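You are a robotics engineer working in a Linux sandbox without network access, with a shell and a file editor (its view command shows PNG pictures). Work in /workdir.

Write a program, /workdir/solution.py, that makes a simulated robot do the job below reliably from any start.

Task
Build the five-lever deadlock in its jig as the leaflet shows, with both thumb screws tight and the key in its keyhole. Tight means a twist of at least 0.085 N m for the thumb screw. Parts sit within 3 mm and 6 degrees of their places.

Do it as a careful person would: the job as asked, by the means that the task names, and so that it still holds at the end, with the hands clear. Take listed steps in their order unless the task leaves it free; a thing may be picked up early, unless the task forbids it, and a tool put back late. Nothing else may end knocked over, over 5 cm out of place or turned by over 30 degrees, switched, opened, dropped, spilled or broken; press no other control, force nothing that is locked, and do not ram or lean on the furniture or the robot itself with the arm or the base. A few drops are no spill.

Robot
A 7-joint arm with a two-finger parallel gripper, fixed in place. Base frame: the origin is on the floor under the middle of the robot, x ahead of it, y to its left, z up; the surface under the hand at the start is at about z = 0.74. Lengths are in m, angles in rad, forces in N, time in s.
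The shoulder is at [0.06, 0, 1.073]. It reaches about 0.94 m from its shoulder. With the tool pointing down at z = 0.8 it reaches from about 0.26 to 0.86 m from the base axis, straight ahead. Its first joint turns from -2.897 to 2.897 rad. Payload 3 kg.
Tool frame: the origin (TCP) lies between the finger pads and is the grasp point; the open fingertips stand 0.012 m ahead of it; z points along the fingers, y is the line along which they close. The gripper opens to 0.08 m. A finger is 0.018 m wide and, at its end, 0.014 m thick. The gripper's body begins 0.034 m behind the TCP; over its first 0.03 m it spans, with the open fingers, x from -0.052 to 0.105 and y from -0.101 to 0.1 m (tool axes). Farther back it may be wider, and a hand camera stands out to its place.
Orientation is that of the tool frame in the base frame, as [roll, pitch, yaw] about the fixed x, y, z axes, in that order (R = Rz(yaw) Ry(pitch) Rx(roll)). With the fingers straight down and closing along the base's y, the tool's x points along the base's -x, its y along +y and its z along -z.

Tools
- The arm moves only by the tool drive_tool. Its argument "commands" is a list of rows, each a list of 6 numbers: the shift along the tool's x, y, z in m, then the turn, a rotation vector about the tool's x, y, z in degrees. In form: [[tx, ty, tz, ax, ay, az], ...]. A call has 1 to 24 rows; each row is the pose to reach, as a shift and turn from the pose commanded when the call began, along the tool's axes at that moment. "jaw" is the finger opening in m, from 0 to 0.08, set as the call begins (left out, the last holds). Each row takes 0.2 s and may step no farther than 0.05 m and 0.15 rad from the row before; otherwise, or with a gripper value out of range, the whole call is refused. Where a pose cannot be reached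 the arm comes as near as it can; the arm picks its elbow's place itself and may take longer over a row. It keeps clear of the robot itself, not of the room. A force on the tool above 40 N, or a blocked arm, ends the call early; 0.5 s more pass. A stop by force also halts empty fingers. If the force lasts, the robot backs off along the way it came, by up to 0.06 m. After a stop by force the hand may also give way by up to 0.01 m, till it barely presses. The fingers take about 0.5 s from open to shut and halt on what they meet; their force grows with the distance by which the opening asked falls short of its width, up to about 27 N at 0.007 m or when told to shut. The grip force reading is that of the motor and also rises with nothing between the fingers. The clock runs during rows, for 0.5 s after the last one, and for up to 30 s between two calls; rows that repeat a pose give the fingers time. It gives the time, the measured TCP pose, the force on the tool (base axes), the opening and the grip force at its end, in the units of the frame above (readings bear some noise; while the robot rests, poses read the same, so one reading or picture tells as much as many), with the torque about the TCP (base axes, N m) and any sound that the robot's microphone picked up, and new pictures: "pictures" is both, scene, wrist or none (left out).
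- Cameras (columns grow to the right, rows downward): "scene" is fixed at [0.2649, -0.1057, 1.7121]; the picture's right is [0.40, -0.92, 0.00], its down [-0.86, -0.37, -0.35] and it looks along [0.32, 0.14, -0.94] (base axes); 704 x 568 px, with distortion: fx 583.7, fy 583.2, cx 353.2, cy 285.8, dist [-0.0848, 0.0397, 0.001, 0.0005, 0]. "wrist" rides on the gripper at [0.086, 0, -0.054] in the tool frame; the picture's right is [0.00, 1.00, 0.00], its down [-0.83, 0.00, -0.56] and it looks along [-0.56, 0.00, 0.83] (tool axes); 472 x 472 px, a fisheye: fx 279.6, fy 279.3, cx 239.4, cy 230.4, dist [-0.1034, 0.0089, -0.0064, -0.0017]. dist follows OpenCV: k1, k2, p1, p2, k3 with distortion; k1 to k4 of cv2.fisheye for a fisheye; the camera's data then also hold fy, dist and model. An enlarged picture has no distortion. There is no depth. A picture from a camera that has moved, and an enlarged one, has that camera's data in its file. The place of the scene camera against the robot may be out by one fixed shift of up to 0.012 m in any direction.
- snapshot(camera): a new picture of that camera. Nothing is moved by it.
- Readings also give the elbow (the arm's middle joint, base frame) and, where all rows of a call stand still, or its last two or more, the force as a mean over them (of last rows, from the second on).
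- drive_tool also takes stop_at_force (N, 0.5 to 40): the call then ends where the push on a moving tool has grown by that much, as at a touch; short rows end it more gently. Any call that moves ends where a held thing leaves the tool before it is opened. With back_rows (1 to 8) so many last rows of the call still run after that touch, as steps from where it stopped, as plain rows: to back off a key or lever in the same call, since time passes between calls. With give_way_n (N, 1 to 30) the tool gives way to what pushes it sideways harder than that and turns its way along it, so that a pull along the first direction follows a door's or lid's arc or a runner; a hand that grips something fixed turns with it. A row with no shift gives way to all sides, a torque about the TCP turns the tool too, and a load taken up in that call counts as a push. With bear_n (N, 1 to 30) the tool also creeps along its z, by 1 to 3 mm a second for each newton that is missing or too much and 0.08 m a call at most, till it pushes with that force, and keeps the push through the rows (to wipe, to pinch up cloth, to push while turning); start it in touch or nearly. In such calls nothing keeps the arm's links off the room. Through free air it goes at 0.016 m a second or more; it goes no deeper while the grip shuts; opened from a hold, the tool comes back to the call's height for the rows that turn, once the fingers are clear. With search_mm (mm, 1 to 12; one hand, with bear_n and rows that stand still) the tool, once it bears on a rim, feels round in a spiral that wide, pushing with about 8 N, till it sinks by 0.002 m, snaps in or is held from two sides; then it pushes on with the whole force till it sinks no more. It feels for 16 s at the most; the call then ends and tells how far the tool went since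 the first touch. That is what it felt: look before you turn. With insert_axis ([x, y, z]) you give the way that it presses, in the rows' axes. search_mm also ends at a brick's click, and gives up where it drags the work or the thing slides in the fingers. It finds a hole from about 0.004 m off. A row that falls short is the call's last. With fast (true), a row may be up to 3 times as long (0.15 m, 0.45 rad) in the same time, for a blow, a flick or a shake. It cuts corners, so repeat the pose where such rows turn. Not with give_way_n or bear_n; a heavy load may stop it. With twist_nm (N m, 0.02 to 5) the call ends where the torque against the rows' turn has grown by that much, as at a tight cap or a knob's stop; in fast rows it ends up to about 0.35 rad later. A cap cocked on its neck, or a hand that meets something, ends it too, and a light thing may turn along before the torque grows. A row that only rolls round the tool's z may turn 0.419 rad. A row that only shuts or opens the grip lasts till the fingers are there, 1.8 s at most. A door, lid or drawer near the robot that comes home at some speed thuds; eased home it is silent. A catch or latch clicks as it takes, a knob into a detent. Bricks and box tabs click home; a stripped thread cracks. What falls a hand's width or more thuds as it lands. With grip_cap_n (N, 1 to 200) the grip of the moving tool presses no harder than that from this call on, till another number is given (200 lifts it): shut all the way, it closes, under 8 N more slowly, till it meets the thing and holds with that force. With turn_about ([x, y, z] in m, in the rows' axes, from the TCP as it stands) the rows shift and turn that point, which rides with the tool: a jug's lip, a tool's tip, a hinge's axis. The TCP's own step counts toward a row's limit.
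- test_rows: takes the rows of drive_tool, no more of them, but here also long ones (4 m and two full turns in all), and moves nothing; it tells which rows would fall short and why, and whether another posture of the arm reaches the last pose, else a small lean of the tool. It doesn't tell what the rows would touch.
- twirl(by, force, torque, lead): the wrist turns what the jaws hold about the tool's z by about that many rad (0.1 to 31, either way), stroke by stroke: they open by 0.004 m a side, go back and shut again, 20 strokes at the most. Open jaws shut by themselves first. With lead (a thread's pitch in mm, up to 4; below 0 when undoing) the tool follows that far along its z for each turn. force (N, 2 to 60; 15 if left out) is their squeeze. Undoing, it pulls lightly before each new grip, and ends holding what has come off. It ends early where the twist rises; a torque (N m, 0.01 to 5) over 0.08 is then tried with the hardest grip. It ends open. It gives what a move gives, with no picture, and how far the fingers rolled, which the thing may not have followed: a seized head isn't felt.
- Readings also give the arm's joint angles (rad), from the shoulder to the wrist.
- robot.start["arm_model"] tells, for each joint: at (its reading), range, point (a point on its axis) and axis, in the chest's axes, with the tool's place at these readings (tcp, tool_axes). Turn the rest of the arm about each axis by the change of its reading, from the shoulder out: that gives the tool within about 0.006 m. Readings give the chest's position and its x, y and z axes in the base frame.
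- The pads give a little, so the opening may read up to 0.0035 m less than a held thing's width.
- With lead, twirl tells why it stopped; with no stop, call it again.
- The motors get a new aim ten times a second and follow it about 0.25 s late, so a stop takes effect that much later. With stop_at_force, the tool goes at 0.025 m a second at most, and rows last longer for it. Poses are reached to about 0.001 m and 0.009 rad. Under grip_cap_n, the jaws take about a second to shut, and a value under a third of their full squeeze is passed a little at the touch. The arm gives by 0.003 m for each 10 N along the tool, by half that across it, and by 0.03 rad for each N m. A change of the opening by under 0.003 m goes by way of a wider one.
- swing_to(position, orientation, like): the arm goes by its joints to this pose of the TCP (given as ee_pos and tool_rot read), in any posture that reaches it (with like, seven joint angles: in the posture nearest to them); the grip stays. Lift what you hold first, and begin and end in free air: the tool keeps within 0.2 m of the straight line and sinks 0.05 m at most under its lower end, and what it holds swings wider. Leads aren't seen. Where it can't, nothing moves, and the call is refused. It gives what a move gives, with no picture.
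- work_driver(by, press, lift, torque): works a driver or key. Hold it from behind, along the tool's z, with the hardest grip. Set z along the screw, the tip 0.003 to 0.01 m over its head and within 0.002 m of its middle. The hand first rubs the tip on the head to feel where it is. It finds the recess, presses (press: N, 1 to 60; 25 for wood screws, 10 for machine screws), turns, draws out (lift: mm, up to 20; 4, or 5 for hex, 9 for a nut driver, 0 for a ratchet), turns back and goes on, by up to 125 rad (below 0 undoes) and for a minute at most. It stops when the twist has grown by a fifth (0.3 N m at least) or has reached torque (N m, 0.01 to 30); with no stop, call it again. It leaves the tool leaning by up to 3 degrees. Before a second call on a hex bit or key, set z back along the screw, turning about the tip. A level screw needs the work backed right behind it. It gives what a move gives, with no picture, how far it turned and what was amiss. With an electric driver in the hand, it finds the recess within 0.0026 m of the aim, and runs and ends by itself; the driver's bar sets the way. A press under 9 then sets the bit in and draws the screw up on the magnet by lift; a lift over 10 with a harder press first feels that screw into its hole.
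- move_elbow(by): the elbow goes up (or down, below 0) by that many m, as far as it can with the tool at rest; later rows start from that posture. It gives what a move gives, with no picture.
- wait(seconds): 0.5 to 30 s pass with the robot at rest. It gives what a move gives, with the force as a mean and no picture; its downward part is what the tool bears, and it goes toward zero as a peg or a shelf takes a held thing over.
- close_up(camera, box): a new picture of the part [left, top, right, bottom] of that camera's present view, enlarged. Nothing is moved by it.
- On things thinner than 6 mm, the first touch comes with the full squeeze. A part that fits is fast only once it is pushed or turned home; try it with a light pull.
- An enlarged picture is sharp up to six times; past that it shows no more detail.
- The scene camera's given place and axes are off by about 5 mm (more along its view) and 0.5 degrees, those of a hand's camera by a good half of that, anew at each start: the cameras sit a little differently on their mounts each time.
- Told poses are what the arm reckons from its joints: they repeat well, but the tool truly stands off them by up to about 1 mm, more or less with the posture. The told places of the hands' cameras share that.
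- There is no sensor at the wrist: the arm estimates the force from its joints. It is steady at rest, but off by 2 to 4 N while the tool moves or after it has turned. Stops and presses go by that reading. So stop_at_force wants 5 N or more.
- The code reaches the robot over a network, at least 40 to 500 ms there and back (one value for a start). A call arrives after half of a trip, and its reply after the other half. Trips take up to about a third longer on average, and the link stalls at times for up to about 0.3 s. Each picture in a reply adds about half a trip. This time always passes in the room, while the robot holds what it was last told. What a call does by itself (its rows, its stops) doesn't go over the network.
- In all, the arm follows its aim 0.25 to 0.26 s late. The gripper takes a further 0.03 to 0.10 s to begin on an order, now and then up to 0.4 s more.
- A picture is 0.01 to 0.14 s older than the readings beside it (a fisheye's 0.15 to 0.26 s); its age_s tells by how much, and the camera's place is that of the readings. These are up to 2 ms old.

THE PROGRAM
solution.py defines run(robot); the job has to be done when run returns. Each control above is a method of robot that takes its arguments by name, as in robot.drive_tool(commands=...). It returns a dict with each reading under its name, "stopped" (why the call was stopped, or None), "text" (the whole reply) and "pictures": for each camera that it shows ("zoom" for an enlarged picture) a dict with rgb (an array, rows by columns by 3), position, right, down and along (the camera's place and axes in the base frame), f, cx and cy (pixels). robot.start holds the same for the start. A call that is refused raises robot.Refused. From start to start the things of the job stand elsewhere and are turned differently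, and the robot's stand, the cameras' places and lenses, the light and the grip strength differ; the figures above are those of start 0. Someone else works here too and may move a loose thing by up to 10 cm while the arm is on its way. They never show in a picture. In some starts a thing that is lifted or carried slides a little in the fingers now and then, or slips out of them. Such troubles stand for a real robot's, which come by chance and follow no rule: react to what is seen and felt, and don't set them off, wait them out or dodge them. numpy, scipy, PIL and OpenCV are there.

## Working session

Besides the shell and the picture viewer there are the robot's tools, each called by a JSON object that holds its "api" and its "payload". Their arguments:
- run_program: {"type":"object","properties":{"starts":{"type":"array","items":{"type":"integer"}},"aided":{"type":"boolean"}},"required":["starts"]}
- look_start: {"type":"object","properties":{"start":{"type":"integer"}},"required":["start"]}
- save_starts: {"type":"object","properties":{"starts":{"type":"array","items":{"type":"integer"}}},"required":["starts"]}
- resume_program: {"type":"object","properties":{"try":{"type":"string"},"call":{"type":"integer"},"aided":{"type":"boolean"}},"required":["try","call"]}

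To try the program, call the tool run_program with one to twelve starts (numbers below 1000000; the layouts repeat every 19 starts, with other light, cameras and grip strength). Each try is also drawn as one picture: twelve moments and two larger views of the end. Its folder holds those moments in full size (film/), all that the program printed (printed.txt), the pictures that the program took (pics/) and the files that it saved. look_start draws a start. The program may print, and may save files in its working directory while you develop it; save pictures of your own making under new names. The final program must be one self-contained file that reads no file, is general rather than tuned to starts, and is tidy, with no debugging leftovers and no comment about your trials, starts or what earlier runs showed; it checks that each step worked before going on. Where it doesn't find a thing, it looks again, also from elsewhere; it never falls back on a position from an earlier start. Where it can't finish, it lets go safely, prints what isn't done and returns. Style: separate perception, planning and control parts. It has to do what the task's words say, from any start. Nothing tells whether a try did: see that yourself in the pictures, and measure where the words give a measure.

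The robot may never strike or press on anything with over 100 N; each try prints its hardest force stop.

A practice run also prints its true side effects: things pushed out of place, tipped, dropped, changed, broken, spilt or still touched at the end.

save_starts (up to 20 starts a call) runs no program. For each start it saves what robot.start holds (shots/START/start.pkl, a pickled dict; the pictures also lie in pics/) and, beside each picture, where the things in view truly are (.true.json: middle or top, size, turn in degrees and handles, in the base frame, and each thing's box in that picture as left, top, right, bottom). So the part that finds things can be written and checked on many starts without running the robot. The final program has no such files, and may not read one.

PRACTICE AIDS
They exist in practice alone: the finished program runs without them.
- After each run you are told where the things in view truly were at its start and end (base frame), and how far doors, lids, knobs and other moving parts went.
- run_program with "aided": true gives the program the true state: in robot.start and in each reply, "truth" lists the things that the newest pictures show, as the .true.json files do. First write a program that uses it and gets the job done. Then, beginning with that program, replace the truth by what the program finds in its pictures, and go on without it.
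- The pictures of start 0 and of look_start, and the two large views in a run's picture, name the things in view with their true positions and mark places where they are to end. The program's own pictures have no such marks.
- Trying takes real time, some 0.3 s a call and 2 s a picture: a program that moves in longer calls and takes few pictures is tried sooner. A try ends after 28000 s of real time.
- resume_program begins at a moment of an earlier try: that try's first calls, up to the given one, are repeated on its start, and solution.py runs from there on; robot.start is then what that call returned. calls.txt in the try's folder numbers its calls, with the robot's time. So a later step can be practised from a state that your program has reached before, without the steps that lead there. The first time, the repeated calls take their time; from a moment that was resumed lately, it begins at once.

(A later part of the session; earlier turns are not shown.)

```bash
cd /workdir && cat src/b_shapes.py src/e_control.py
```

```text
# =============================================================================
# Shapes
# =============================================================================

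ALONG_X = frame([[0, 0, 1], [1, 0, 0], [0, 1, 0]])    # outline in (y, z), drawn out along x
ALONG_Y = frame([[1, 0, 0], [0, 0, -1], [0, 1, 0]])   # outline in (x, z), drawn out along -y

# Places in the case, whose origin is the middle of its underside.
WALL_TOP, FLOOR_TOP, PIN_TOP = 21.0, 2.5, 26.0
PIVOT, DOWEL, KEYHOLE = (-26.0, 6.0), (41.0, 22.5), (0.0, -17.5)
SCREW_HOLES = (-41.0, 22.0), (41.0, -21.0)
TAIL_THICKNESS, LEVER_THICKNESS = 3.0, 2.4


def walls(half_length):
    """The outline of the walls of case or keep, with the bolt's gap toward +x."""
    inner = half_length - 2.5
    return np.array([(half_length, 16.7), *rectangle(-half_length, half_length, -30, 30, 2.6),
                     (half_length, -4.7), (inner, -4.7), *rectangle(-inner, inner, -27.5, 27.5)[::-1],
                     (inner, 16.7)])


def pin(x, y, diameter, foot, top, point):
    return rod(x, y, diameter, foot, top - 3.1, "steel"), rod(x, y, diameter, top - 3.1, top, "steel", top=point)


def lever(colour, belly, depth, neck):
    """belly: half lengths of the cut in the lever's side; neck: where the gate's two pockets join."""
    cut = [(26 - belly[0], -12), (26 - belly[1], 0.65 * depth - 12), (26, depth - 12),
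           (26 + belly[1], 0.65 * depth - 12), (26 + belly[0], -12)]
    spring = [(29.2, 12), (49.05, 14.95), (48.9, 16.2), (22, 12.45), (22, 12)]
    outline = [(50, 12), *spring, *LEVER_NOSE, *cut, (50, -12)]
    gate = [(25, -2.75), (30.5, -2.75), (30.5, neck - 1.95), (35.25, neck - 1.95), (35.25, -2.75), (40.75, -2.75),
            (40.75, 5.15), (35.25, 5.15), (35.25, neck + 1.95), (30.5, neck + 1.95), (30.5, 5.15), (25, 5.15)]
    return Shape(Prism(outline, 0, LEVER_THICKNESS, "brass", [circle(0, 0, 6.35), gate]),
                 Prism(rectangle(5.5, 20, -10, 10, 2.2), LEVER_THICKNESS, LEVER_THICKNESS + 0.1, colour),
                 spacing=0.7)


LEVER_NOSE = [(6, 12), *circle(0, 0, 16, 12)[4:9], (6, -12)]
LEVERS = {"red": lever("red", (7.85, 5.3), 2.7, 1.02), "white": lever("white", (4.0, 1.6), 0.8, -0.4),
          "blue": lever("blue", (10.85, 6.2), 4.45, 2.4), "black": lever("black", (6.2, 4.6), 1.8, 0.31),
          "green": lever("green", (9.3, 5.8), 3.5, 1.68)}
SPACER = Shape(Prism([(50, 12), *LEVER_NOSE, (50, -12)], 0, LEVER_THICKNESS, "steel",
                     [circle(0, 0, 6.4), circle(38, 0, 5.4)]), spacing=0.7)
CASE = Shape(Prism(rectangle(-50, 50, -30, 30, 2.6), 0, FLOOR_TOP, "black", [circle(*KEYHOLE, 7.2)]),
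             Prism(walls(50), FLOOR_TOP, WALL_TOP, "black"),
             *[rod(x, y, 10, FLOOR_TOP, 20.8, "black", bore=5.4) for x, y in SCREW_HOLES],
             *pin(*PIVOT, 5.6, FLOOR_TOP, PIN_TOP, 3), *pin(*DOWEL, 5.6, FLOOR_TOP, PIN_TOP, 3))
KEEP = Shape(Prism(rectangle(-11, 11, -30, 30, 2.6), 0, FLOOR_TOP, "black"),
             Prism(walls(11) * (-1, 1), FLOOR_TOP, WALL_TOP, "black"))
BOLT = Shape(Prism([(15, 10), *rectangle(-50, 50, -10, 10, 1.5)[3:9], (-21.5, -10), (-20, -6), (-12, -6),
                    (-10.4, -10), (15, -10)], 0, TAIL_THICKNESS, "brass", [rectangle(-45.25, -34, -3.25, 3.25)]),
             block(15, 50, -10, 10, 0, 15.5, "brass"), *pin(-4, 0, 4, TAIL_THICKNESS, 17.6, 2))
COVER = Shape(Prism(rectangle(-50, 50, -30, 30, 2.5), 0, 2, "steel",
                    [*[circle(x, y, 5.8) for x, y in SCREW_HOLES], circle(*PIVOT, 6.4), circle(*DOWEL, 6.4),
                     [*np.roll(circle(*KEYHOLE, 7), 4, 0)[:21], (-1.9, -26.9), (1.9, -26.9)]]))
SCREW = Shape(rod(0, 0, 3.3, 0, 0.9, "brass", top=5), rod(0, 0, 5, 0.9, 11, "brass"),
              rod(0, 0, 14, 11, 21, "brass"), spacing=0.5)
KEY = Shape(rod(0, 0, 6, 0, 48, "chrome"), rod(0, 0, 8.8, 25, 27.6, "chrome"),
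            block(-1.4, 1.4, -8.5, 0, 2.3, 18.3, "chrome"),
            Prism(circle(0, 60, 26, 32), -2, 2, "chrome", [circle(0, 60, 13)], pose=ALONG_X), spacing=0.7)

# The work station. Its origin is where the case sits in the jig; x points to the keep, y to the leaflet.
BENCH_HEIGHT = 740.0
BENCH_TOP, TRAY_TOP, RAIL_TOP, REST_TOP = -10.0, -2.0, 5.0, 8.0
TRAY_SPANS, TRAY_FRONT, REST_HALF_WIDTH = ((-247.5, -84.5), (113.0, 276.0)), -86.0, 5.35
KEY_HOLDER = (239.0, 130.0)
SCREW_HOLDERS = (143.7, 127.0), (185.7, 127.0)
LEVER_RESTS = list(product((155.6, 231.6), (-42, 20, 82)))
RAILS = [block(*bounds, 0, RAIL_TOP) for bounds in ((-54, 82, 31, 34), (-54, 82, -34, -31), (-54, -51, -31, 31),
                                                    (79, 82, -31, 31), (51, 55, -31, -7), (51, 55, 19, 31))]
JIG = Shape(block(-68.7, 96.7, -51.8, 51.8, BENCH_TOP, 0, "slate"), block(-17.07, 45.07, 38.4, 47.5, 0.3, 0.4, "white"),
            *[rod(x, y, 7.1, 0, 0.3, "steel") for x in (-62.1, 90.1) for y in (-45, 45)], *RAILS)
TRAYS = Shape(*[block(*span, TRAY_FRONT, 150, BENCH_TOP, TRAY_TOP, "wood") for span in TRAY_SPANS],
              block(-221.5, -146, 88.5, 117.5, TRAY_TOP, REST_TOP, "black"),
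              *[block(x - 20, x + 20, y - REST_HALF_WIDTH, y + REST_HALF_WIDTH, TRAY_TOP, REST_TOP, "black")
                for x, y in LEVER_RESTS],
              *[rod(x, y, 13, TRAY_TOP, 9.6, "black", bore=6) for x, y in SCREW_HOLDERS],
              Prism(rectangle(230, 248, 115, 139), TRAY_TOP, 18, "black", [rectangle(235, 243, 120, 134)]),
              spacing=3)
STATION = Shape(*JIG.prisms[:2], *TRAYS.prisms[:2], spacing=3)
BENCH = Shape(block(-800, 800, -350, 500, -90, BENCH_TOP))
TENT = np.array([(0, 0), (192, 0), (150, 262)])
LEAFLET = Shape(Prism(TENT, -210, 210, "paper", pose=ALONG_X), spacing=8)
NEIGHBOURS = Shape(block(-600, -284, -62, 105, BENCH_TOP, 0), block(-600, -305, -45, 70, 0, 35),
                   block(-420, -355, 45, 67, 0, 66),
                   block(308, 600, -225, -65, BENCH_TOP, 18), block(390, 600, -225, -65, 0, 43),
                   Prism(TENT + (190, BENCH_TOP), -750, -310, "plain", pose=ALONG_X),
                   Prism(TENT + (28, BENCH_TOP), 340.5, 750, "plain", pose=ALONG_X))

# The hand, in the tool frame.
FINGERTIP, PAD_HALF_WIDTH = 12.0, 8.8
PALM = Shape(Prism([(-20, -36), (20, -36), (32, -95), (32, -130), (-32, -130), (-32, -95)], -101, 101, "plain",
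                   pose=ALONG_Y))
HAND = Shape(*PALM.prisms, block(-52, -20, -17, 17, -80, -34), block(66, 105, -15, 15, -80, -37),
             block(20, 80, -6, 6, -102, -62), rod(0, 0, 92, -300, -100, "plain"), spacing=3)
WRIST = Shape(rod(0, 0, 120, -60, 60, "plain"), spacing=6)
OPEN_PADS = Shape(*[block(-8.77, 8.77, *sorted((side * inner, side * outer)), top, end, material) for side in (1, -1)
                    for inner, outer, top, end, material in ((41, 42, -5.9, 9.45, "plain"),
                                                             (42, 49.8, -5.9, 9.45, "black"),
                                                             (48.5, 54.5, -7, -5.9, "plain"))], spacing=0.3)


@lru_cache(maxsize=None)
def fingers(gap):
    pad = np.array([(0, FINGERTIP), (14.5, FINGERTIP), (14.5, -6), (0, -6)])
    shank = np.array([(8, 1), (14.5, 1), (27, -20), (27, -36), (14, -36)])
    return Shape(*[Prism((profile + (gap / 2, 0)) * (side, 1), -half, half, "plain", pose=ALONG_X)
                   for profile, half in ((pad, PAD_HALF_WIDTH), (shank, 10)) for side in (1, -1)], spacing=0.8)


@dataclass(eq=False)
class Pinch:
    """A way to hold a part: the pads close along axis on point, and their tips reach depth below it.

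    tilts turn the hand about that axis, skews put one finger lower than the other.
    Only a final pinch leaves room to put the part in the lock.
    """

    point: tuple
    axis: np.ndarray
    width: float
    depth: float
    tilts: tuple = (0,)
    skews: tuple = (0,)
    final: bool = True


@dataclass(eq=False)
class Part:
    """A part of the lock. attitudes are the ways it usually lies about, tumbles those after a fall.

    seat is its pose in the built lock. It meets its guides by entry above that, and may be let go by fall above it.
    """

    name: str
    shape: Shape
    seat: np.ndarray
    entry: float
    fall: float
    attitudes: list
    tumbles: list
    pinches: list

    @property
    def round(self):
        return self.shape is SCREW


def turns(axis, *degrees):
    return [turn(axis, d) for d in degrees]


def tilts(most, step):
    return tuple(range(-most, most + 1, step))


def plate(name, shape, layer):
    height = FLOOR_TOP + TAIL_THICKNESS + layer * LEVER_THICKNESS
    return Part(
        name, shape, shift(*PIVOT, height), PIN_TOP - height, PIN_TOP - 1.4 - height,
        turns(EX, 0, 35, -35), turns(EY, 30, -30) + turns(EX, 75, -75, *[180] * (shape is not SPACER)),
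        [*[Pinch((x, 0, 1.2), EY, 24, depth, tilts(24, 4)) for depth in (2.7, 1.5) for x in (13, 10)],
         *[Pinch((21, 0, 1.2), EX, 58, depth, ANY_TILT, final=False) for depth in (7, 5, 3, 1.5)],
         *[Pinch((21, y / 2, 1.2), unit((58, y, 0)), 59.2, depth, ANY_TILT, final=False)
           for depth in (4, 1.5) for y in (-12, 12)],
         *[Pinch((21, y, 1.2), turn(EZ, yaw)[:3, 0], 58.4, depth, tilts(180, 15), final=False)
           for depth in (4, 1.5) for side in (1, -1)
           for y, yaw in side * np.array([(5, 0), (1, 12), (4.5, 25), (7, 23), (3, 31)])],
         *[Pinch((10, 0, 1.2), EY, 24, depth, ANY_TILT, final=False) for depth in (7, 5, 1.5)],
         *[Pinch((x, 0, 1.2), EY, 24, 1.5, tilts(40, 5), tilts(30, 5), False) for x in (13, 42)],
         Pinch((21, 0, 1.2), EX, 58, 1.5, tilts(40, 5), tilts(15, 3), False)])


ANY_TILT = tilts(180, 5)
UPRIGHT = turns(EX, 0)
LOCK_CASE = Part(
    "lock case", CASE, shift(), RAIL_TOP, 2, UPRIGHT, turns(EX, 25, -25),
    [Pinch((x, 0, 15), EY, 60, 7, tilts(30, 10)) for x in (0, 18, -18)])
BOLT_KEEP = Part(
    "bolt keep", KEEP, shift(67), RAIL_TOP, 2, UPRIGHT, turns(EY, 90, -90, 180),
    [Pinch((0, 0, 15), EY, 60, 7, tilts(30, 10)), Pinch((0, 0, 10.5), EY, 60, 5, ANY_TILT, final=False),
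     Pinch((0, -17, 15), EX, 22, 7, tilts(30, 10), final=False)])
DEAD_BOLT = Part(
    "dead bolt", BOLT, shift(16, PIVOT[1], FLOOR_TOP), PIN_TOP - FLOOR_TOP, 12.5,
    turns(EX, 0, 35, -35), turns(EX, 90, -90, 180),
    [Pinch((38.5, 0, 13), EY, 20, 3, tilts(10, 5)),
     *[Pinch((x, 0, 8), axis, width, 2, tilts(180, 10), tilts(20, 10), False)
       for axis, width in ((EY, 20), (EZ, 15.5)) for x in (24, 40)],
     *[Pinch((-4, 0, 11), axis[:3, 0], 4, 4, tilts(40, 10), final=False) for axis in turns(EZ, *range(0, 180, 15))]])
STACK = [plate(f"{colour} lever", shape, layer) for layer, (colour, shape) in enumerate(LEVERS.items())]
SPACER_PLATE = plate("spacer plate", SPACER, len(STACK))
COVER_PLATE = Part(
    "cover plate", COVER, shift(z=WALL_TOP), PIN_TOP - WALL_TOP, 3.4, UPRIGHT, turns(EX, 25, -25),
    [*[Pinch((x, 0, 1), EY, 60, depth, tilts(15, 5)) for depth in (2.6, 3.2, 1.3) for x in (0, 12, -12)],
     *[Pinch((x, 0, 1), EY, 60, depth, tilts(45, 5), tilts(8, 2), False)
       for x in (0, 20, -20, 40, -40) for depth in (4.5, 3, 1.3)]])
THUMB_SCREWS = [Part(
    f"thumb screw {k + 1}", SCREW, shift(*hole, WALL_TOP - 9), 11, 8.5, turns(EX, 0, 90, 180), [],
    [Pinch((0, 0, 17), EY, 14, 5), *[Pinch((0, 0, 18.5), EY, 14, depth, ANY_TILT) for depth in (6.3, 5, 4)],
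     Pinch((0, 0, 14), EY, 14, 5, ANY_TILT, final=False)])
    for k, hole in enumerate(SCREW_HOLES)]
LEVER_KEY = Part(
    "key", KEY, shift(*KEYHOLE), WALL_TOP + 2, 3, UPRIGHT, turns(EY, 90, -90),
    [Pinch((0, 0, 64), EX, 4, 8, tilts(20, 5)), *[Pinch((0, 0, 60), EY, 26, depth, ANY_TILT) for depth in (5, 3)]])

LEAFLET_ORDER = [LOCK_CASE, BOLT_KEEP, DEAD_BOLT, *STACK, SPACER_PLATE, COVER_PLATE, *THUMB_SCREWS, LEVER_KEY]
EASIEST_TO_SEE_FIRST = [LOCK_CASE, COVER_PLATE, *STACK[::2], *STACK[1::2], DEAD_BOLT, SPACER_PLATE, BOLT_KEEP,
                        *THUMB_SCREWS, LEVER_KEY]


# =============================================================================
# Control
# =============================================================================


class Bump(Mishap):
    """The arm was stopped by a force."""


class Arm:
    """Moves the tool. pose is where it was measured, aim where the last command should bring it in free air."""

    ROWS_PER_CALL = 20
    LEARNING = np.array([0.5, 0.5, 0.5, 0.2, 0.2, 0.2])    # the share of a miss that the next move makes up for
    TOUCH = 1.3                                            # a larger miss than this means that the tool is held up

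    def __init__(self, robot):
        self.robot, self.shut = robot, False
        self._note(robot.start)
        chest = frame(np.array(robot.start["chest axes"]).T, 1000 * np.array(robot.start["chest position"]))
        self.kinematics = Kinematics(robot.start["arm_model"], chest, self.pose)

    def _note(self, reply, aim=None):
        rotation = Rotation.from_euler("xyz", reply["tool_rot"]).as_matrix()
        self.pose = frame(rotation, 1000 * np.array(reply["ee_pos"]))
        self.force, self.joints = np.array(reply["contact_force"]), np.array(reply["joint angles"])
        self.gap = 1000 * reply["finger_gap"]
        self.aim = self.pose if aim is None or reply["stopped"] else aim
        miss = step_between(self.aim, self.pose)
        self.held_up = miss[2] > self.TOUCH
        if not self.held_up:
            self.aim = nudged(self.aim, self.LEARNING * miss)
        return reply

    def _call(self, control, aim=None, **arguments):
        try:
            return self._note(control(**arguments), aim)
        except self.robot.Refused as refusal:
            raise Mishap(str(refusal)) from None

    def drive(self, poses, rest=1, gap=None, **options):
        """One row for each pose, then some at rest."""
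        poses = [*poses, *[poses[-1]] * rest]
        if gap is not None:
            options["jaw"], self.shut = float(np.clip(gap, 0, 80)) / 1000, gap == 0
        for first in range(0, len(poses), self.ROWS_PER_CALL):
            batch = poses[first:first + self.ROWS_PER_CALL]
            steps = [step_between(np.eye(4), inverse(self.aim) @ pose) for pose in batch]
            rows = [[*(step[:3] / 1000).tolist(), *np.degrees(step[3:]).tolist()] for step in steps]
            stopped = self._call(self.robot.drive_tool, batch[-1], commands=rows, **options)["stopped"]
            if stopped:
                raise (Bump if "force" in stopped else Mishap)(stopped)

    def move(self, *corners, stride=35.0, **options):
        legs = zip((self.aim, *corners), corners)
        self.drive([pose for start, end in legs for pose in line(start, end, stride, 7.5)], **options)

    def ease_to(self, target, stride=2.5):
        """Goes there step by step; False if something holds the tool up on the way."""
        for pose in line(self.aim, target, stride, 5):
            try:
                self.drive([pose])
            except Bump:
                return False
            if self.held_up:
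                return False
        return True

    def feel_way_to(self, target):
        """Lowers the tool; where a slope holds it up, it goes the way that the slope pushes it."""
        free = self.force
        for _ in range(3):
            arrived = self.ease_to(target, 2)
            push = (self.force - free) * (1, 1, 0)
            if arrived or np.linalg.norm(push) < 3 or self.pose[2, 3] < target[2, 3] + 1:
                return
            aside = shift(*0.6 * unit(push))
            target = aside @ target
            self.drive([aside @ self.pose])

    def settle(self, target, tolerance=0.35):
        """Makes up for what friction has left undone of a move."""
        for _ in range(5):
            if separation(self.pose, target)[0] < tolerance or not self.ease_to(target):
                break

    def relax(self):
        """Takes the push off whatever holds the tool up."""
        if self.held_up:
            self.drive([self.pose])

    def set_gap(self, gap):
        self.drive([self.aim], rest=3, gap=gap)

    def roll(self, tool, start, end, gap):
        """Sets the gap, then rolls round the z axis of this pose from one angle to another."""
        angles = np.linspace(start, end, int(abs(end - start) / 21) + 2)
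        self.drive([self.aim] * 3 + [tool @ turn(EZ, d) for d in angles], gap=gap)

    def straighten_elbow(self):
        joints = self.kinematics.solve(self.aim)
        if joints is not None:
            angles = Rotation.from_matrix(self.aim[:3, :3]).as_euler("xyz")
            self._call(self.robot.swing_to, position=(self.aim[:3, 3] / 1000).tolist(), orientation=angles.tolist(),
                       like=joints.tolist())

    def twirl(self, most_turns, torque, lead):
        """Turns what stands between the fingers. Gives how many turns they made, and whether the torque was met."""
        reply = self._call(self.robot.twirl, by=2 * np.pi * most_turns, force=20, torque=torque, lead=lead)
        return reply["fingers rolled"] / (2 * np.pi), "torque asked for" in (reply["stopped"] or "")


class Cameras:
    """Takes enlarged pictures and turns them into views. mount is the hand camera's pose in the tool frame."""

    def __init__(self, robot, arm):
        self.robot, self.arm = robot, arm
        self.lenses = robot.start["pictures"]
        self.mount = inverse(arm.pose) @ camera_pose(self.lenses["wrist"])
        self.bench_colour = 1.0

    def _enlarge(self, camera, box):
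        height, width = self.lenses[camera]["rgb"].shape[:2]
        box = np.clip(np.round(box), [0, 0, 40, 40], [width - 41, height - 41, width - 1, height - 1])
        return self.robot.close_up(camera=camera, box=box.astype(int).tolist())["pictures"]["zoom"]

    def overview(self):
        picture = self._enlarge("scene", [0, 0, np.inf, np.inf])
        return View(picture, camera_pose(picture), bench_colour(picture["rgb"]))

    def look(self, point, radius):
        """What the hand camera shows within radius of the point."""
        lens = self.lenses["wrist"]
        matrix = np.array([[lens["f"], 0, lens["cx"]], [0, lens["fy"], lens["cy"]], [0, 0, 1]])
        rim = apply(inverse(self.arm.pose @ self.mount), point) + radius * np.array([EX, -EX, EY, -EY])
        pixels = cv2.fisheye.projectPoints(rim[None], np.zeros(3), np.zeros(3), matrix, np.array(lens["dist"]))[0][0]
        picture = self._enlarge("wrist", [*pixels.min(0), *pixels.max(0)])
        tool = self.arm.pose
        hand = Thing(fingers(round(self.arm.gap)), tool), Thing(PALM, tool)
        return View(picture, tool @ self.mount, self.bench_colour, tool, hand)

    def look_at_pads(self):
        views = [self.look(apply(self.arm.pose, (0, y, 3)), 22) for y in (-46, 46)]
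        for view in views:
            view.hand = ()
        return views
```

```bash
cd /workdir && cat src/d_plan.py
```

```text
# =============================================================================
# Planning
# =============================================================================

DOWN = frame(np.diag([-1.0, 1.0, -1.0]))
WRIST_MIDDLE = 45.0    # the tool's yaw against the arm's heading with the last joint in mid range
NEEDED_ROOM = 1.2      # between the fingers and what they must not touch
KEY_PLAY = 3.5         # how many degrees the key can lean in its holder
SCREW_GAP = 24.0       # the opening with which the fingers go round a screw's head
STROKE = 160.0         # how many degrees they turn it at a time


class Trouble(Exception):
    """The job cannot go on."""


class Mishap(Exception):
    """Something went amiss that a fresh look and a new try may put right."""


def tool_pose(position, yaw, pointing=-EZ):
    return shift(*position) @ swing(-EZ, pointing) @ turn(EZ, yaw) @ DOWN


def tool_yaw(tool):
    """The tool's yaw, counted so that the wrist can go from any value to any other."""
    middle = heading(tool[:3, 3]) + WRIST_MIDDLE
    return middle + wrap(heading(-(swing(tool[:3, 2], -EZ) @ tool)[:3, 0]) - middle)


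def raised(pose, height):
    return shift(z=height) @ pose


def line(start, end, stride, degrees):
    """Poses on the straight way from start to end, at most that far apart."""
    a, b = (np.r_[pose[:3, 3], tool_yaw(pose), pose[:3, 2]] for pose in (start, end))
    turning = abs(b[3] - a[3]) + 1.5 * angle(a[4:], b[4:])
    count = int(max(np.linalg.norm(b[:3] - a[:3]) / stride, turning / degrees)) + 1
    return [tool_pose(p[:3], p[3], unit(p[4:])) for p in np.linspace(a, b, count + 1)[1:]]


class Kinematics:
    """The arm's postures with the elbow straight up."""

    JOINT_MARGIN = 0.15
    LEAST_ELBOW_BEND = 0.6

    def __init__(self, model, chest, tool):
        self.rest, self.tool = np.array(model["at"]), tool
        self.low, self.high = (np.array(model["range"]) + (self.JOINT_MARGIN, -self.JOINT_MARGIN)).T
        self.low[3] = self.LEAST_ELBOW_BEND
        self.points = apply(chest, 1000 * np.array(model["point"]))
        self.axes = unit(np.array(model["axis"]) @ chest[:3, :3].T)

    def forward(self, joints):
        """The tool's pose, and a point and a direction for each joint."""
        motion, points, axes = np.eye(4), [], []
        for point, axis, change in zip(self.points, self.axes, joints - self.rest):
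            points.append(apply(motion, point))
            axes.append(motion[:3, :3] @ axis)
            rotation = cv2.Rodrigues(axis * change)[0]
            motion = motion @ frame(rotation, point - rotation @ point)
        return motion @ self.tool, np.array(points), np.array(axes)

    def solve(self, tool):
        """Joint angles that reach the pose well inside their ranges, or None."""
        azimuth = heading(tool[:3, 3] - self.points[0])
        joints = np.radians([azimuth, 30, 0, 110, 0, 40, azimuth - tool_yaw(tool)])
        free = [0, 1, 3, 4, 5, 6]
        for _ in range(25):
            pose, points, axes = self.forward(joints)
            miss = step_between(pose, tool) * (1, 1, 1, 300, 300, 300)
            if np.linalg.norm(miss) < 1:
                return joints if np.all((self.low < joints) & (joints < self.high)) else None
            slopes = np.c_[np.cross(axes, pose[:3, 3] - points), 300 * axes][free]
            step = np.linalg.solve(slopes @ slopes.T + 30 * np.eye(6), slopes @ miss)
            joints[free] += step / max(1, np.abs(step).max() / 0.5)
        return None


class World:
    """What is known of the things round the jig."""

    AMPLE = 6.0           # more room than this makes no difference
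    HAND_MARGIN = 3.0     # the hand's body keeps that much farther off than the fingers

    def __init__(self, kinematics):
        self.kinematics = kinematics
        self.station = self.leaflet = None
        self.sightings, self.built, self.tried_grips = {}, [], []

    def place(self, x, y, z=0.0):
        return apply(self.station, (x, y, z))

    @property
    def facing(self):
        """The tool yaw at which the hand camera looks toward the leaflet."""
        return heading(self.station[:3, 1])

    def base_of(self, part):
        """The thing whose pose tells where this part belongs."""
        if part in (LOCK_CASE, BOLT_KEEP):
            return Thing(JIG, self.station)
        return self.sightings[COVER_PLATE if part.shape in (SCREW, KEY) else LOCK_CASE]

    def seat(self, part):
        base = self.base_of(part)
        return shift(*base.pose[:2, 3], self.station[2, 3]) @ turn(EZ, heading(base.pose[:3, 0])) @ part.seat

    def height(self, part):
        """How far above its seat the part was seen."""
        return self.sightings[part].middle[2] - apply(self.seat(part), part.shape.middle)[2]

    def is_seated(self, part, highest=1.3):
        seat, seen = self.seat(part), self.sightings[part]
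        *aside, above = seen.middle - apply(seat, part.shape.middle)
        turned = 0 if part.round else separation(seat, seen.pose)[1]
        return np.linalg.norm(aside) < 2.5 and -2 < above < highest and seen.tilt < 3 + highest and turned < 5

    def scenery(self, *without):
        """The things that may bear or hide a part."""
        return [*[Thing(shape, self.station) for shape in (BENCH, JIG, TRAYS)], *self.cutouts(*without)]

    def cutouts(self, *without):
        """The things that could be mistaken for a part."""
        return [self.leaflet, *[seen for part, seen in self.sightings.items() if part not in without]]

    def obstacles(self, *without):
        return [Thing(NEIGHBOURS, self.station), Thing(LEAFLET, self.leaflet.pose @ shift(y=-6)),
                *self.scenery(*without)]

    def vacant(self, part, poses):
        """Those of these poses in the station at which the part would meet no other."""
        things = [Thing(part.shape, self.station @ pose) for pose in poses]
        return [thing.pose for thing in things if all(other.clearance(thing, 4) >= 4 for other in self.cutouts(part))]

    def snag(self, thing):
        """Where the thing passes under a rail of the jig; None if it does not."""
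        points = apply(inverse(self.station) @ thing.pose, thing.shape.skin.point)
        low = points[points[:, 2] < RAIL_TOP / 2 - 1] * (1, 1, 0)
        caught = np.any([rail.distance(low + EZ * RAIL_TOP / 2) < -0.7 for rail in RAILS], axis=0)
        return apply(self.station, low[caught].mean(0)) if caught.sum() > 1 else None

    def room(self, tool, gap, things, load=None, out_of_reach=-np.inf):
        """The room that each thing leaves to the hand, and to its load (a Thing in the tool frame)."""
        bodies = [(Thing(fingers(round(gap)), tool), 0), (Thing(HAND, tool), self.HAND_MARGIN)]
        if load:
            bodies.append((Thing(load.shape, tool @ load.pose), 0))
        joints = self.kinematics.solve(tool)
        if joints is not None:
            bodies.append((Thing(WRIST, shift(*self.kinematics.forward(joints)[1][5])), self.HAND_MARGIN))
        elif out_of_reach < 0:
            return np.full(len(things), out_of_reach)
        most = out_of_reach if joints is None else self.AMPLE
        return np.array([min(thing.clearance(body, margin + most) - margin for body, margin in bodies)
                         for thing in things])


def lifted(world, tool, gap, load, height):
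    """The tool pose, raised if need be till fingers and load are that high above the jig."""
    lowest = min(Thing(fingers(round(gap)), tool).bottom, Thing(HAND, tool).bottom,
                 Thing(load.shape, tool @ load.pose).bottom if load else np.inf)
    return raised(tool, max(world.station[2, 3] + height - lowest, 0))


CARRY_HEIGHTS = 40, 60, 85, 130


def plan_route(world, start, end, gap, load=None, without=()):
    """Corners of a free way: up, across and down, drawing back from the leaflet if need be."""
    things = world.obstacles(*without)

    def drawn_back(tool):
        x, y, z = apply(inverse(world.station), tool[:3, 3])
        return frame(tool[:3, :3], world.place(np.clip(x, -170, 170), min(y, 0), z))

    def room(corners):
        return min(world.room(tool, gap, things, load, out_of_reach=0.5).min()
                   for a, b in zip(corners, corners[1:]) for tool in line(a, b, 20, 10))

    routes = []
    for height, roundabout in product(CARRY_HEIGHTS, (False, True)):
        up, over = (lifted(world, tool, gap, load, height) for tool in (start, end))
        corners = [up, drawn_back(up), drawn_back(over), over] if roundabout else [up, over]
        routes.append((room(corners), [*corners, end]))
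        if routes[-1][0] >= world.AMPLE - 1:
            break
    best_room, corners = max(routes, key=lambda route: route[0])
    if best_room < 0:
        raise Mishap("there is no free way for the hand")
    return corners


def viewpoint(point, yaw, mount, distance, slant, lean=0):
    """The tool pose at which the hand camera sees the point from that far and slant degrees off the vertical.

    The fingers point away from the robot by lean degrees, which lengthens the reach.
    """
    eye = point + distance * apply(turn(EZ, yaw) @ turn(EY, -slant), EZ)
    return tool_pose(eye, yaw, apply(turn(EZ, heading(point)) @ turn(EY, -lean), -EZ)) @ shift(*-mount[:3, 3])


def plan_views(world, point, mount, turned, distance):
    """Two free tool poses from which the hand camera sees the point from different sides."""
    stances = (0, 27, 0), (40, 27, 0), (0, 32, 10), (20, 40, 18), (100, 27, 0), (40, 48, 26), (100, 48, 26)
    things, tools = world.obstacles(), []
    for side in (-1, 1):
        options = (viewpoint(point, world.facing + swerve + side * 45, mount, distance + back, slant, lean)
                   for back, slant, lean in stances for swerve in (turned, turned / 2, 0, -side * 20))
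        tools += [next((tool for tool in options if world.room(tool, 80, things).min() >= world.AMPLE), None)]
    return [tool for tool in tools if tool is not None]


@dataclass(eq=False)
class Transfer:
    """grip: the tool's pose in the part's frame; the part is let go by fall above goal."""

    part: Part
    pinch: Pinch
    grip: np.ndarray
    source: np.ndarray
    goal: np.ndarray
    cost: float
    opening: float = 0.0
    fall: float = 0.0
    blockers: tuple = ()

    @property
    def release_gap(self):
        return self.pinch.width + 6


def is_free(transfer):
    return transfer is not None and not transfer.blockers


def approach(tool):
    """The way up that passes between the open fingers."""
    return unit(EZ - tool[:3, 1] * tool[2, 1])


def grips(pinch, pose):
    """Tool poses in the frame of a part that lies at pose. A slanted hand holds with its pads' lower corner."""
    pointing = EY if pinch.axis[2] else -EZ
    for closing, tilt, skew in product((pinch.axis, -pinch.axis), pinch.tilts, pinch.skews):
        square = frame(np.column_stack([np.cross(closing, pointing), closing, pointing]), pinch.point)
        grip = square @ turn(EX, skew) @ turn(EY, tilt)
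        slope, _, steepness = (pose @ grip)[2, :3]
        if steepness < -0.55:
            aside = np.clip(15 * slope, -4.5, 4.5) if tilt else 0
            corner = abs(slope) * (PAD_HALF_WIDTH - abs(aside)) if tilt else 0
            lower_side = abs(np.sin(np.radians(skew))) * pinch.width / 2
            yield grip @ shift(aside, 0, (corner - pinch.depth) / steepness + lower_side - FINGERTIP)


def bite(pinch, grip):
    """How far behind the fingertips the part is held, on the side where that is less."""
    return FINGERTIP - apply(inverse(grip), pinch.point)[2] - abs(grip[:3, 2] @ pinch.axis) * pinch.width / 2


def spins(part, pose):
    """The poses that come to the same for this part; a round part that lies has its y axis level."""
    if not part.round:
        return [pose]
    level = pose @ turn(EZ, heading(pose[2, :2]))
    return [level @ turn(EZ, d) for d in range(0, 360, 20 if abs(pose[2, 2]) > 0.95 else 180)]


def least_fall(world, tool, gap, things, longest):
    """By how much the tool has to stay above this pose for the fingers to open freely; None if by too much."""
    fall = 0.0
    while fall <= longest:
        lack = NEEDED_ROOM - world.room(raised(tool, fall), gap, things).min()
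        if lack <= 0:
            return fall
        fall += max(lack, 0.2)
    return None


class TransferPlanner:
    """Finds the easiest way to take a part from source to one of some goals."""

    SOFT_TOUCH = 2.2    # room is measured with the fingers that much higher, as they may brush what the part lies on
    SHORTLIST = 12

    def __init__(self, world, part, source):
        self.world, self.part, self.source = world, part, source
        self.things = np.array(world.obstacles(part))
        loose = {seen: other for other, seen in world.sightings.items() if other not in world.built}
        self.owners = np.array([loose.get(thing) for thing in self.things])
        self.fixed = np.array([owner in (None, LEVER_KEY) for owner in self.owners])
        self.picks = {}

    def best(self, goals, longest_fall, final=False):
        feasible = {}
        for transfer in sorted(self._candidates(goals, final), key=lambda candidate: candidate.cost):
            if id(transfer.grip) not in feasible and self._assess(transfer, longest_fall, final):
                feasible[id(transfer.grip)] = transfer
            if sum(not option.blockers for option in feasible.values()) >= self.SHORTLIST:
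                break
        return min(feasible.values(), key=lambda option: option.cost, default=None)

    def _candidates(self, goals, final):
        part = self.part
        sources = spins(part, self.source)
        sources = sources[:(len(sources) + 1) // 2]
        if part is LEVER_KEY:
            sources += [sources[0] @ turn(EY, lean) for lean in (KEY_PLAY, -KEY_PLAY)]
        for (rank, pinch), source in product(enumerate(part.pinches), sources):
            for grip in grips(pinch, source) if pinch.final or not final else ():
                if bite(pinch, grip) < 1:
                    continue
                cost = (3 * rank if pinch.final else self._weakness(pinch, grip)) + self._strain(source @ grip)
                cost += sum(8 for tool in self.world.tried_grips if max(separation(tool, source @ grip)) < 6)
                for k, goal in enumerate(goals):
                    for spun in spins(part, goal):
                        if (spun @ grip)[2, 2] < -0.3:
                            yield Transfer(part, pinch, grip, source, spun, cost + 0.2 * k + self._strain(spun @ grip))

    def _weakness(self, pinch, grip):
        off_centre = np.linalg.norm((pinch.point - self.part.shape.middle)[:2])
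        return 6 + 30 * abs(grip[2, 1]) + 0.15 * off_centre + 6 * max(3.5 - bite(pinch, grip), 0)

    @staticmethod
    def _strain(tool):
        """Grows with the hand's lean, with the wrist's roll, and as the hand camera sinks toward the bench."""
        roll = tool_yaw(tool) - heading(tool[:3, 3]) - 20
        return (angle(tool[:3, 2], -EZ) / 25) ** 2 + (roll / 100) ** 2 + 40 * min(tool[2, 0], 0) ** 4

    def _pick_room(self, tool, width):
        """The opening that leaves most room, and that room."""
        key = tool.round(2).tobytes()
        if key not in self.picks:
            options = []
            for spare in (14, 9, 5):
                things = [*self.things, Thing(self.part.shape, self.source)]
                *room, own = np.min([self.world.room(shift(*back * approach(tool)) @ tool, width + spare, things)
                                     for back in (self.SOFT_TOUCH, 20)], axis=0)
                room = np.array([min(room[0], own), *room[1:]])
                options.append((width + spare, room))
                if room.min() >= spare / 2 - 2 or room.min() < -8:
                    break
            self.picks[key] = max(options, key=lambda option: option[1].min().round(1))
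        return self.picks[key]

    def _assess(self, transfer, longest_fall, final):
        """Fills in the transfer's details; False if something fixed is in its way."""
        transfer.opening, pick_room = self._pick_room(transfer.source @ transfer.grip, transfer.pinch.width)
        lack = max(NEEDED_ROOM - pick_room[self.fixed].min(), 0)
        if lack > (0 if final else NEEDED_ROOM):
            return False
        tool, gap = transfer.goal @ transfer.grip, transfer.release_gap
        transfer.fall = least_fall(self.world, tool, gap, self.things[self.fixed], longest_fall)
        if transfer.fall is None:
            return False
        release_room = self.world.room(raised(tool, transfer.fall), gap, self.things)
        landed = Thing(self.part.shape, transfer.goal)
        landing_room = [self.world.AMPLE if fixed else thing.clearance(landed, self.world.AMPLE)
                        for thing, fixed in zip(self.things, self.fixed)]
        room = np.min([pick_room, release_room, landing_room], axis=0)
        transfer.blockers = tuple(self.owners[(room < 1.5) & ~self.fixed])
        transfer.cost += 20 * len(transfer.blockers) + 25 * lack + 0.3 * transfer.fall
        transfer.cost += 0.5 * (self.world.AMPLE - np.clip([pick_room, release_room], 0, self.world.AMPLE)).sum()
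        return True


def parking_spot(world, part, now):
    """The free place on the bench in front of the jig that is nearest to where the part is now."""
    wanted = part.shape.radius + 35
    others = [thing for thing in world.scenery(part) if thing.shape is not BENCH]
    spots = [world.place(x, y, BENCH_TOP) for x in range(-200, 201, 25) for y in range(-240, -99, 20)]
    spots = [spot for spot in spots if np.linalg.norm(spot[:2]) > 420 and np.linalg.norm(spot - now) > 25]
    return min(spots, key=lambda spot: (-min(thing.distance(spot[None], wanted) for thing in others),
                                        np.linalg.norm(spot - now) + 3 * max(np.linalg.norm(spot[:2]) - 620, 0)))


def free_rests(world, part):
    """For each rest on the tray: the free poses in which a plate can lie on it."""
    if part is COVER_PLATE:
        rests = [shift(x, y + 31, REST_TOP) @ turn(EZ, 90) for x, y in LEVER_RESTS if y < 50]
    else:
        rests = [shift(x, y, REST_TOP) for x, y in LEVER_RESTS]
    return [world.vacant(part, [rest @ turn(EZ, yaw) @ shift(-part.shape.middle[0]) for yaw in (0, 180)])
            for rest in rests]


def free_props(world, lever):
    """The same for a lever that leans upside down on a rest or a tray's corner, half the way to being turned over."""
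    def leaning(height):
        slope = np.degrees(np.arcsin(height / 16.2))
        return turn(EX, 180 - slope) @ shift(-lever.shape.middle[0], -4.2, -LEVER_THICKNESS)

    props = [[shift(x, y, REST_TOP) @ turn(EZ, yaw) @ shift(y=REST_HALF_WIDTH) @ leaning(REST_TOP - TRAY_TOP)
              for yaw in (0, 180)] for x, y in LEVER_RESTS]
    props += [[shift(x, TRAY_FRONT, TRAY_TOP) @ turn(EZ, 180 + side * yaw) @ leaning(TRAY_TOP - BENCH_TOP)
               for yaw in (30, 45, 60)] for span in TRAY_SPANS for x, side in zip(span, (-1, 1))]
    return [world.vacant(lever, poses) for poses in props]


def brink_poses(world, seen):
    """Poses over a tray's front edge, from which the bolt topples by a quarter turn toward its underside."""
    roll, poses = 180 if seen.tilt > 135 else 90 * np.sign(seen.pose[2, 1]), []
    for x, yaw in product((-150, 180), (0, 180)):
        attitude = turn(EZ, yaw) @ turn(EX, roll)
        low, high = Thing(seen.shape, attitude).box
        if attitude[1, 2] > -0.5:
            poses.append(world.station @ shift(x, TRAY_FRONT + 5 - high[1], TRAY_TOP - low[2]) @ attitude)
    return poses


def bench_poses(seen, spot, tilt):
    """Poses at this spot in which the part is righted but for that tilt, from which it can topple into place."""
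    axes, poses = [unit(np.cross(seen.pose[:3, 2], EZ))], []
    if seen.tilt > 150:
        axes = [sign * seen.pose[:3, k] for k in (0, 1) for sign in (1, -1)]
    for axis, yaw in product(axes, (0, 45, -45, 90, -90, 135, -135, 180)):
        attitude = turn(EZ, yaw) @ turn(axis, seen.tilt - tilt) @ frame(seen.pose[:3, :3]) @ shift(*-seen.shape.middle)
        poses.append(raised(shift(*spot) @ attitude, -Thing(seen.shape, attitude).bottom))
    return poses


class ParkingPlanner:
    """Finds a transfer to a rest or to the free bench; the part is righted as far as the hand can do it in one go."""

    TOPPLING_TILTS = 55, 70, 78

    def __init__(self, world, part, source):
        self.world, self.part, self.seen = world, part, Thing(part.shape, source)
        self.planner = TransferPlanner(world, part, source)

    def best(self, wanted_next):
        world, part, tilt = self.world, self.part, self.seen.tilt
        if part.shape in (SCREW, KEY):
            return self._onto_bench(*[0] * part.round, 90, 110, tilt, insertable=wanted_next)
        if part is DEAD_BOLT and tilt > 60:
            return self.planner.best(brink_poses(world, self.seen), 3) or self._onto_bench(tilt)
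        if part in (LOCK_CASE, BOLT_KEEP, DEAD_BOLT):
            return self._onto_bench(0, 20, 35, 90, 110, 120, tilt)
        if tilt < 100:
            return (self._onto_nearest(free_rests(world, part), self._goes_in_from, 0 if wanted_next else 90)
                    or self._onto_bench(0, 12, 30, *self.TOPPLING_TILTS))
        return (self._onto_bench(*self.TOPPLING_TILTS)
                or self._onto_nearest(free_props(world, part), self._turns_over_from) or self._onto_bench(180, tilt))

    def _goes_in_from(self, pose):
        return is_free(plan_insertion(self.world, self.part, pose))

    def _turns_over_from(self, pose):
        return ParkingPlanner(self.world, self.part, pose)._onto_bench(*self.TOPPLING_TILTS[1:])

    def _onto_nearest(self, places, leads_on, least_way=0):
        def way_to(goals):
            return np.linalg.norm(apply(goals[0], self.part.shape.middle) - self.seen.middle)

        for goals in sorted(filter(None, places), key=way_to):
            transfer = self.planner.best(goals, 3) if way_to(goals) >= least_way else None
            if is_free(transfer) and leads_on(transfer.goal):
                return transfer
        return None

    def _onto_bench(self, *tilts_left, insertable=False):
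        spot = parking_spot(self.world, self.part, self.seen.middle)
        for tilt in (tilt for tilt in tilts_left if tilt < self.seen.tilt + 15):
            goals = bench_poses(self.seen, spot, tilt)
            if insertable and tilt == 90:
                goals = [goal for goal in goals if plan_insertion(self.world, self.part, goal)] or goals
            transfer = self.planner.best(goals, 16 if tilt in self.TOPPLING_TILTS else 8)
            if transfer:
                return transfer
        return None


def plan_insertion(world, part, source):
    return TransferPlanner(world, part, source).best([world.seat(part)], part.fall, final=True)


def plan_twirl(world, screw):
    """The lowest tool pose over the screw at which the open fingers can go all the way round."""
    middle = apply(world.seat(screw), screw.pinches[0].point)
    tools = [tool_pose(middle + 6 * EZ, heading(middle) + yaw) for yaw in np.linspace(100, 100 - STROKE, 9)]
    falls = [least_fall(world, tool, SCREW_GAP, world.obstacles(screw), 6) for tool in tools]
    return raised(tools[0], max(6 if fall is None else fall for fall in falls))
```

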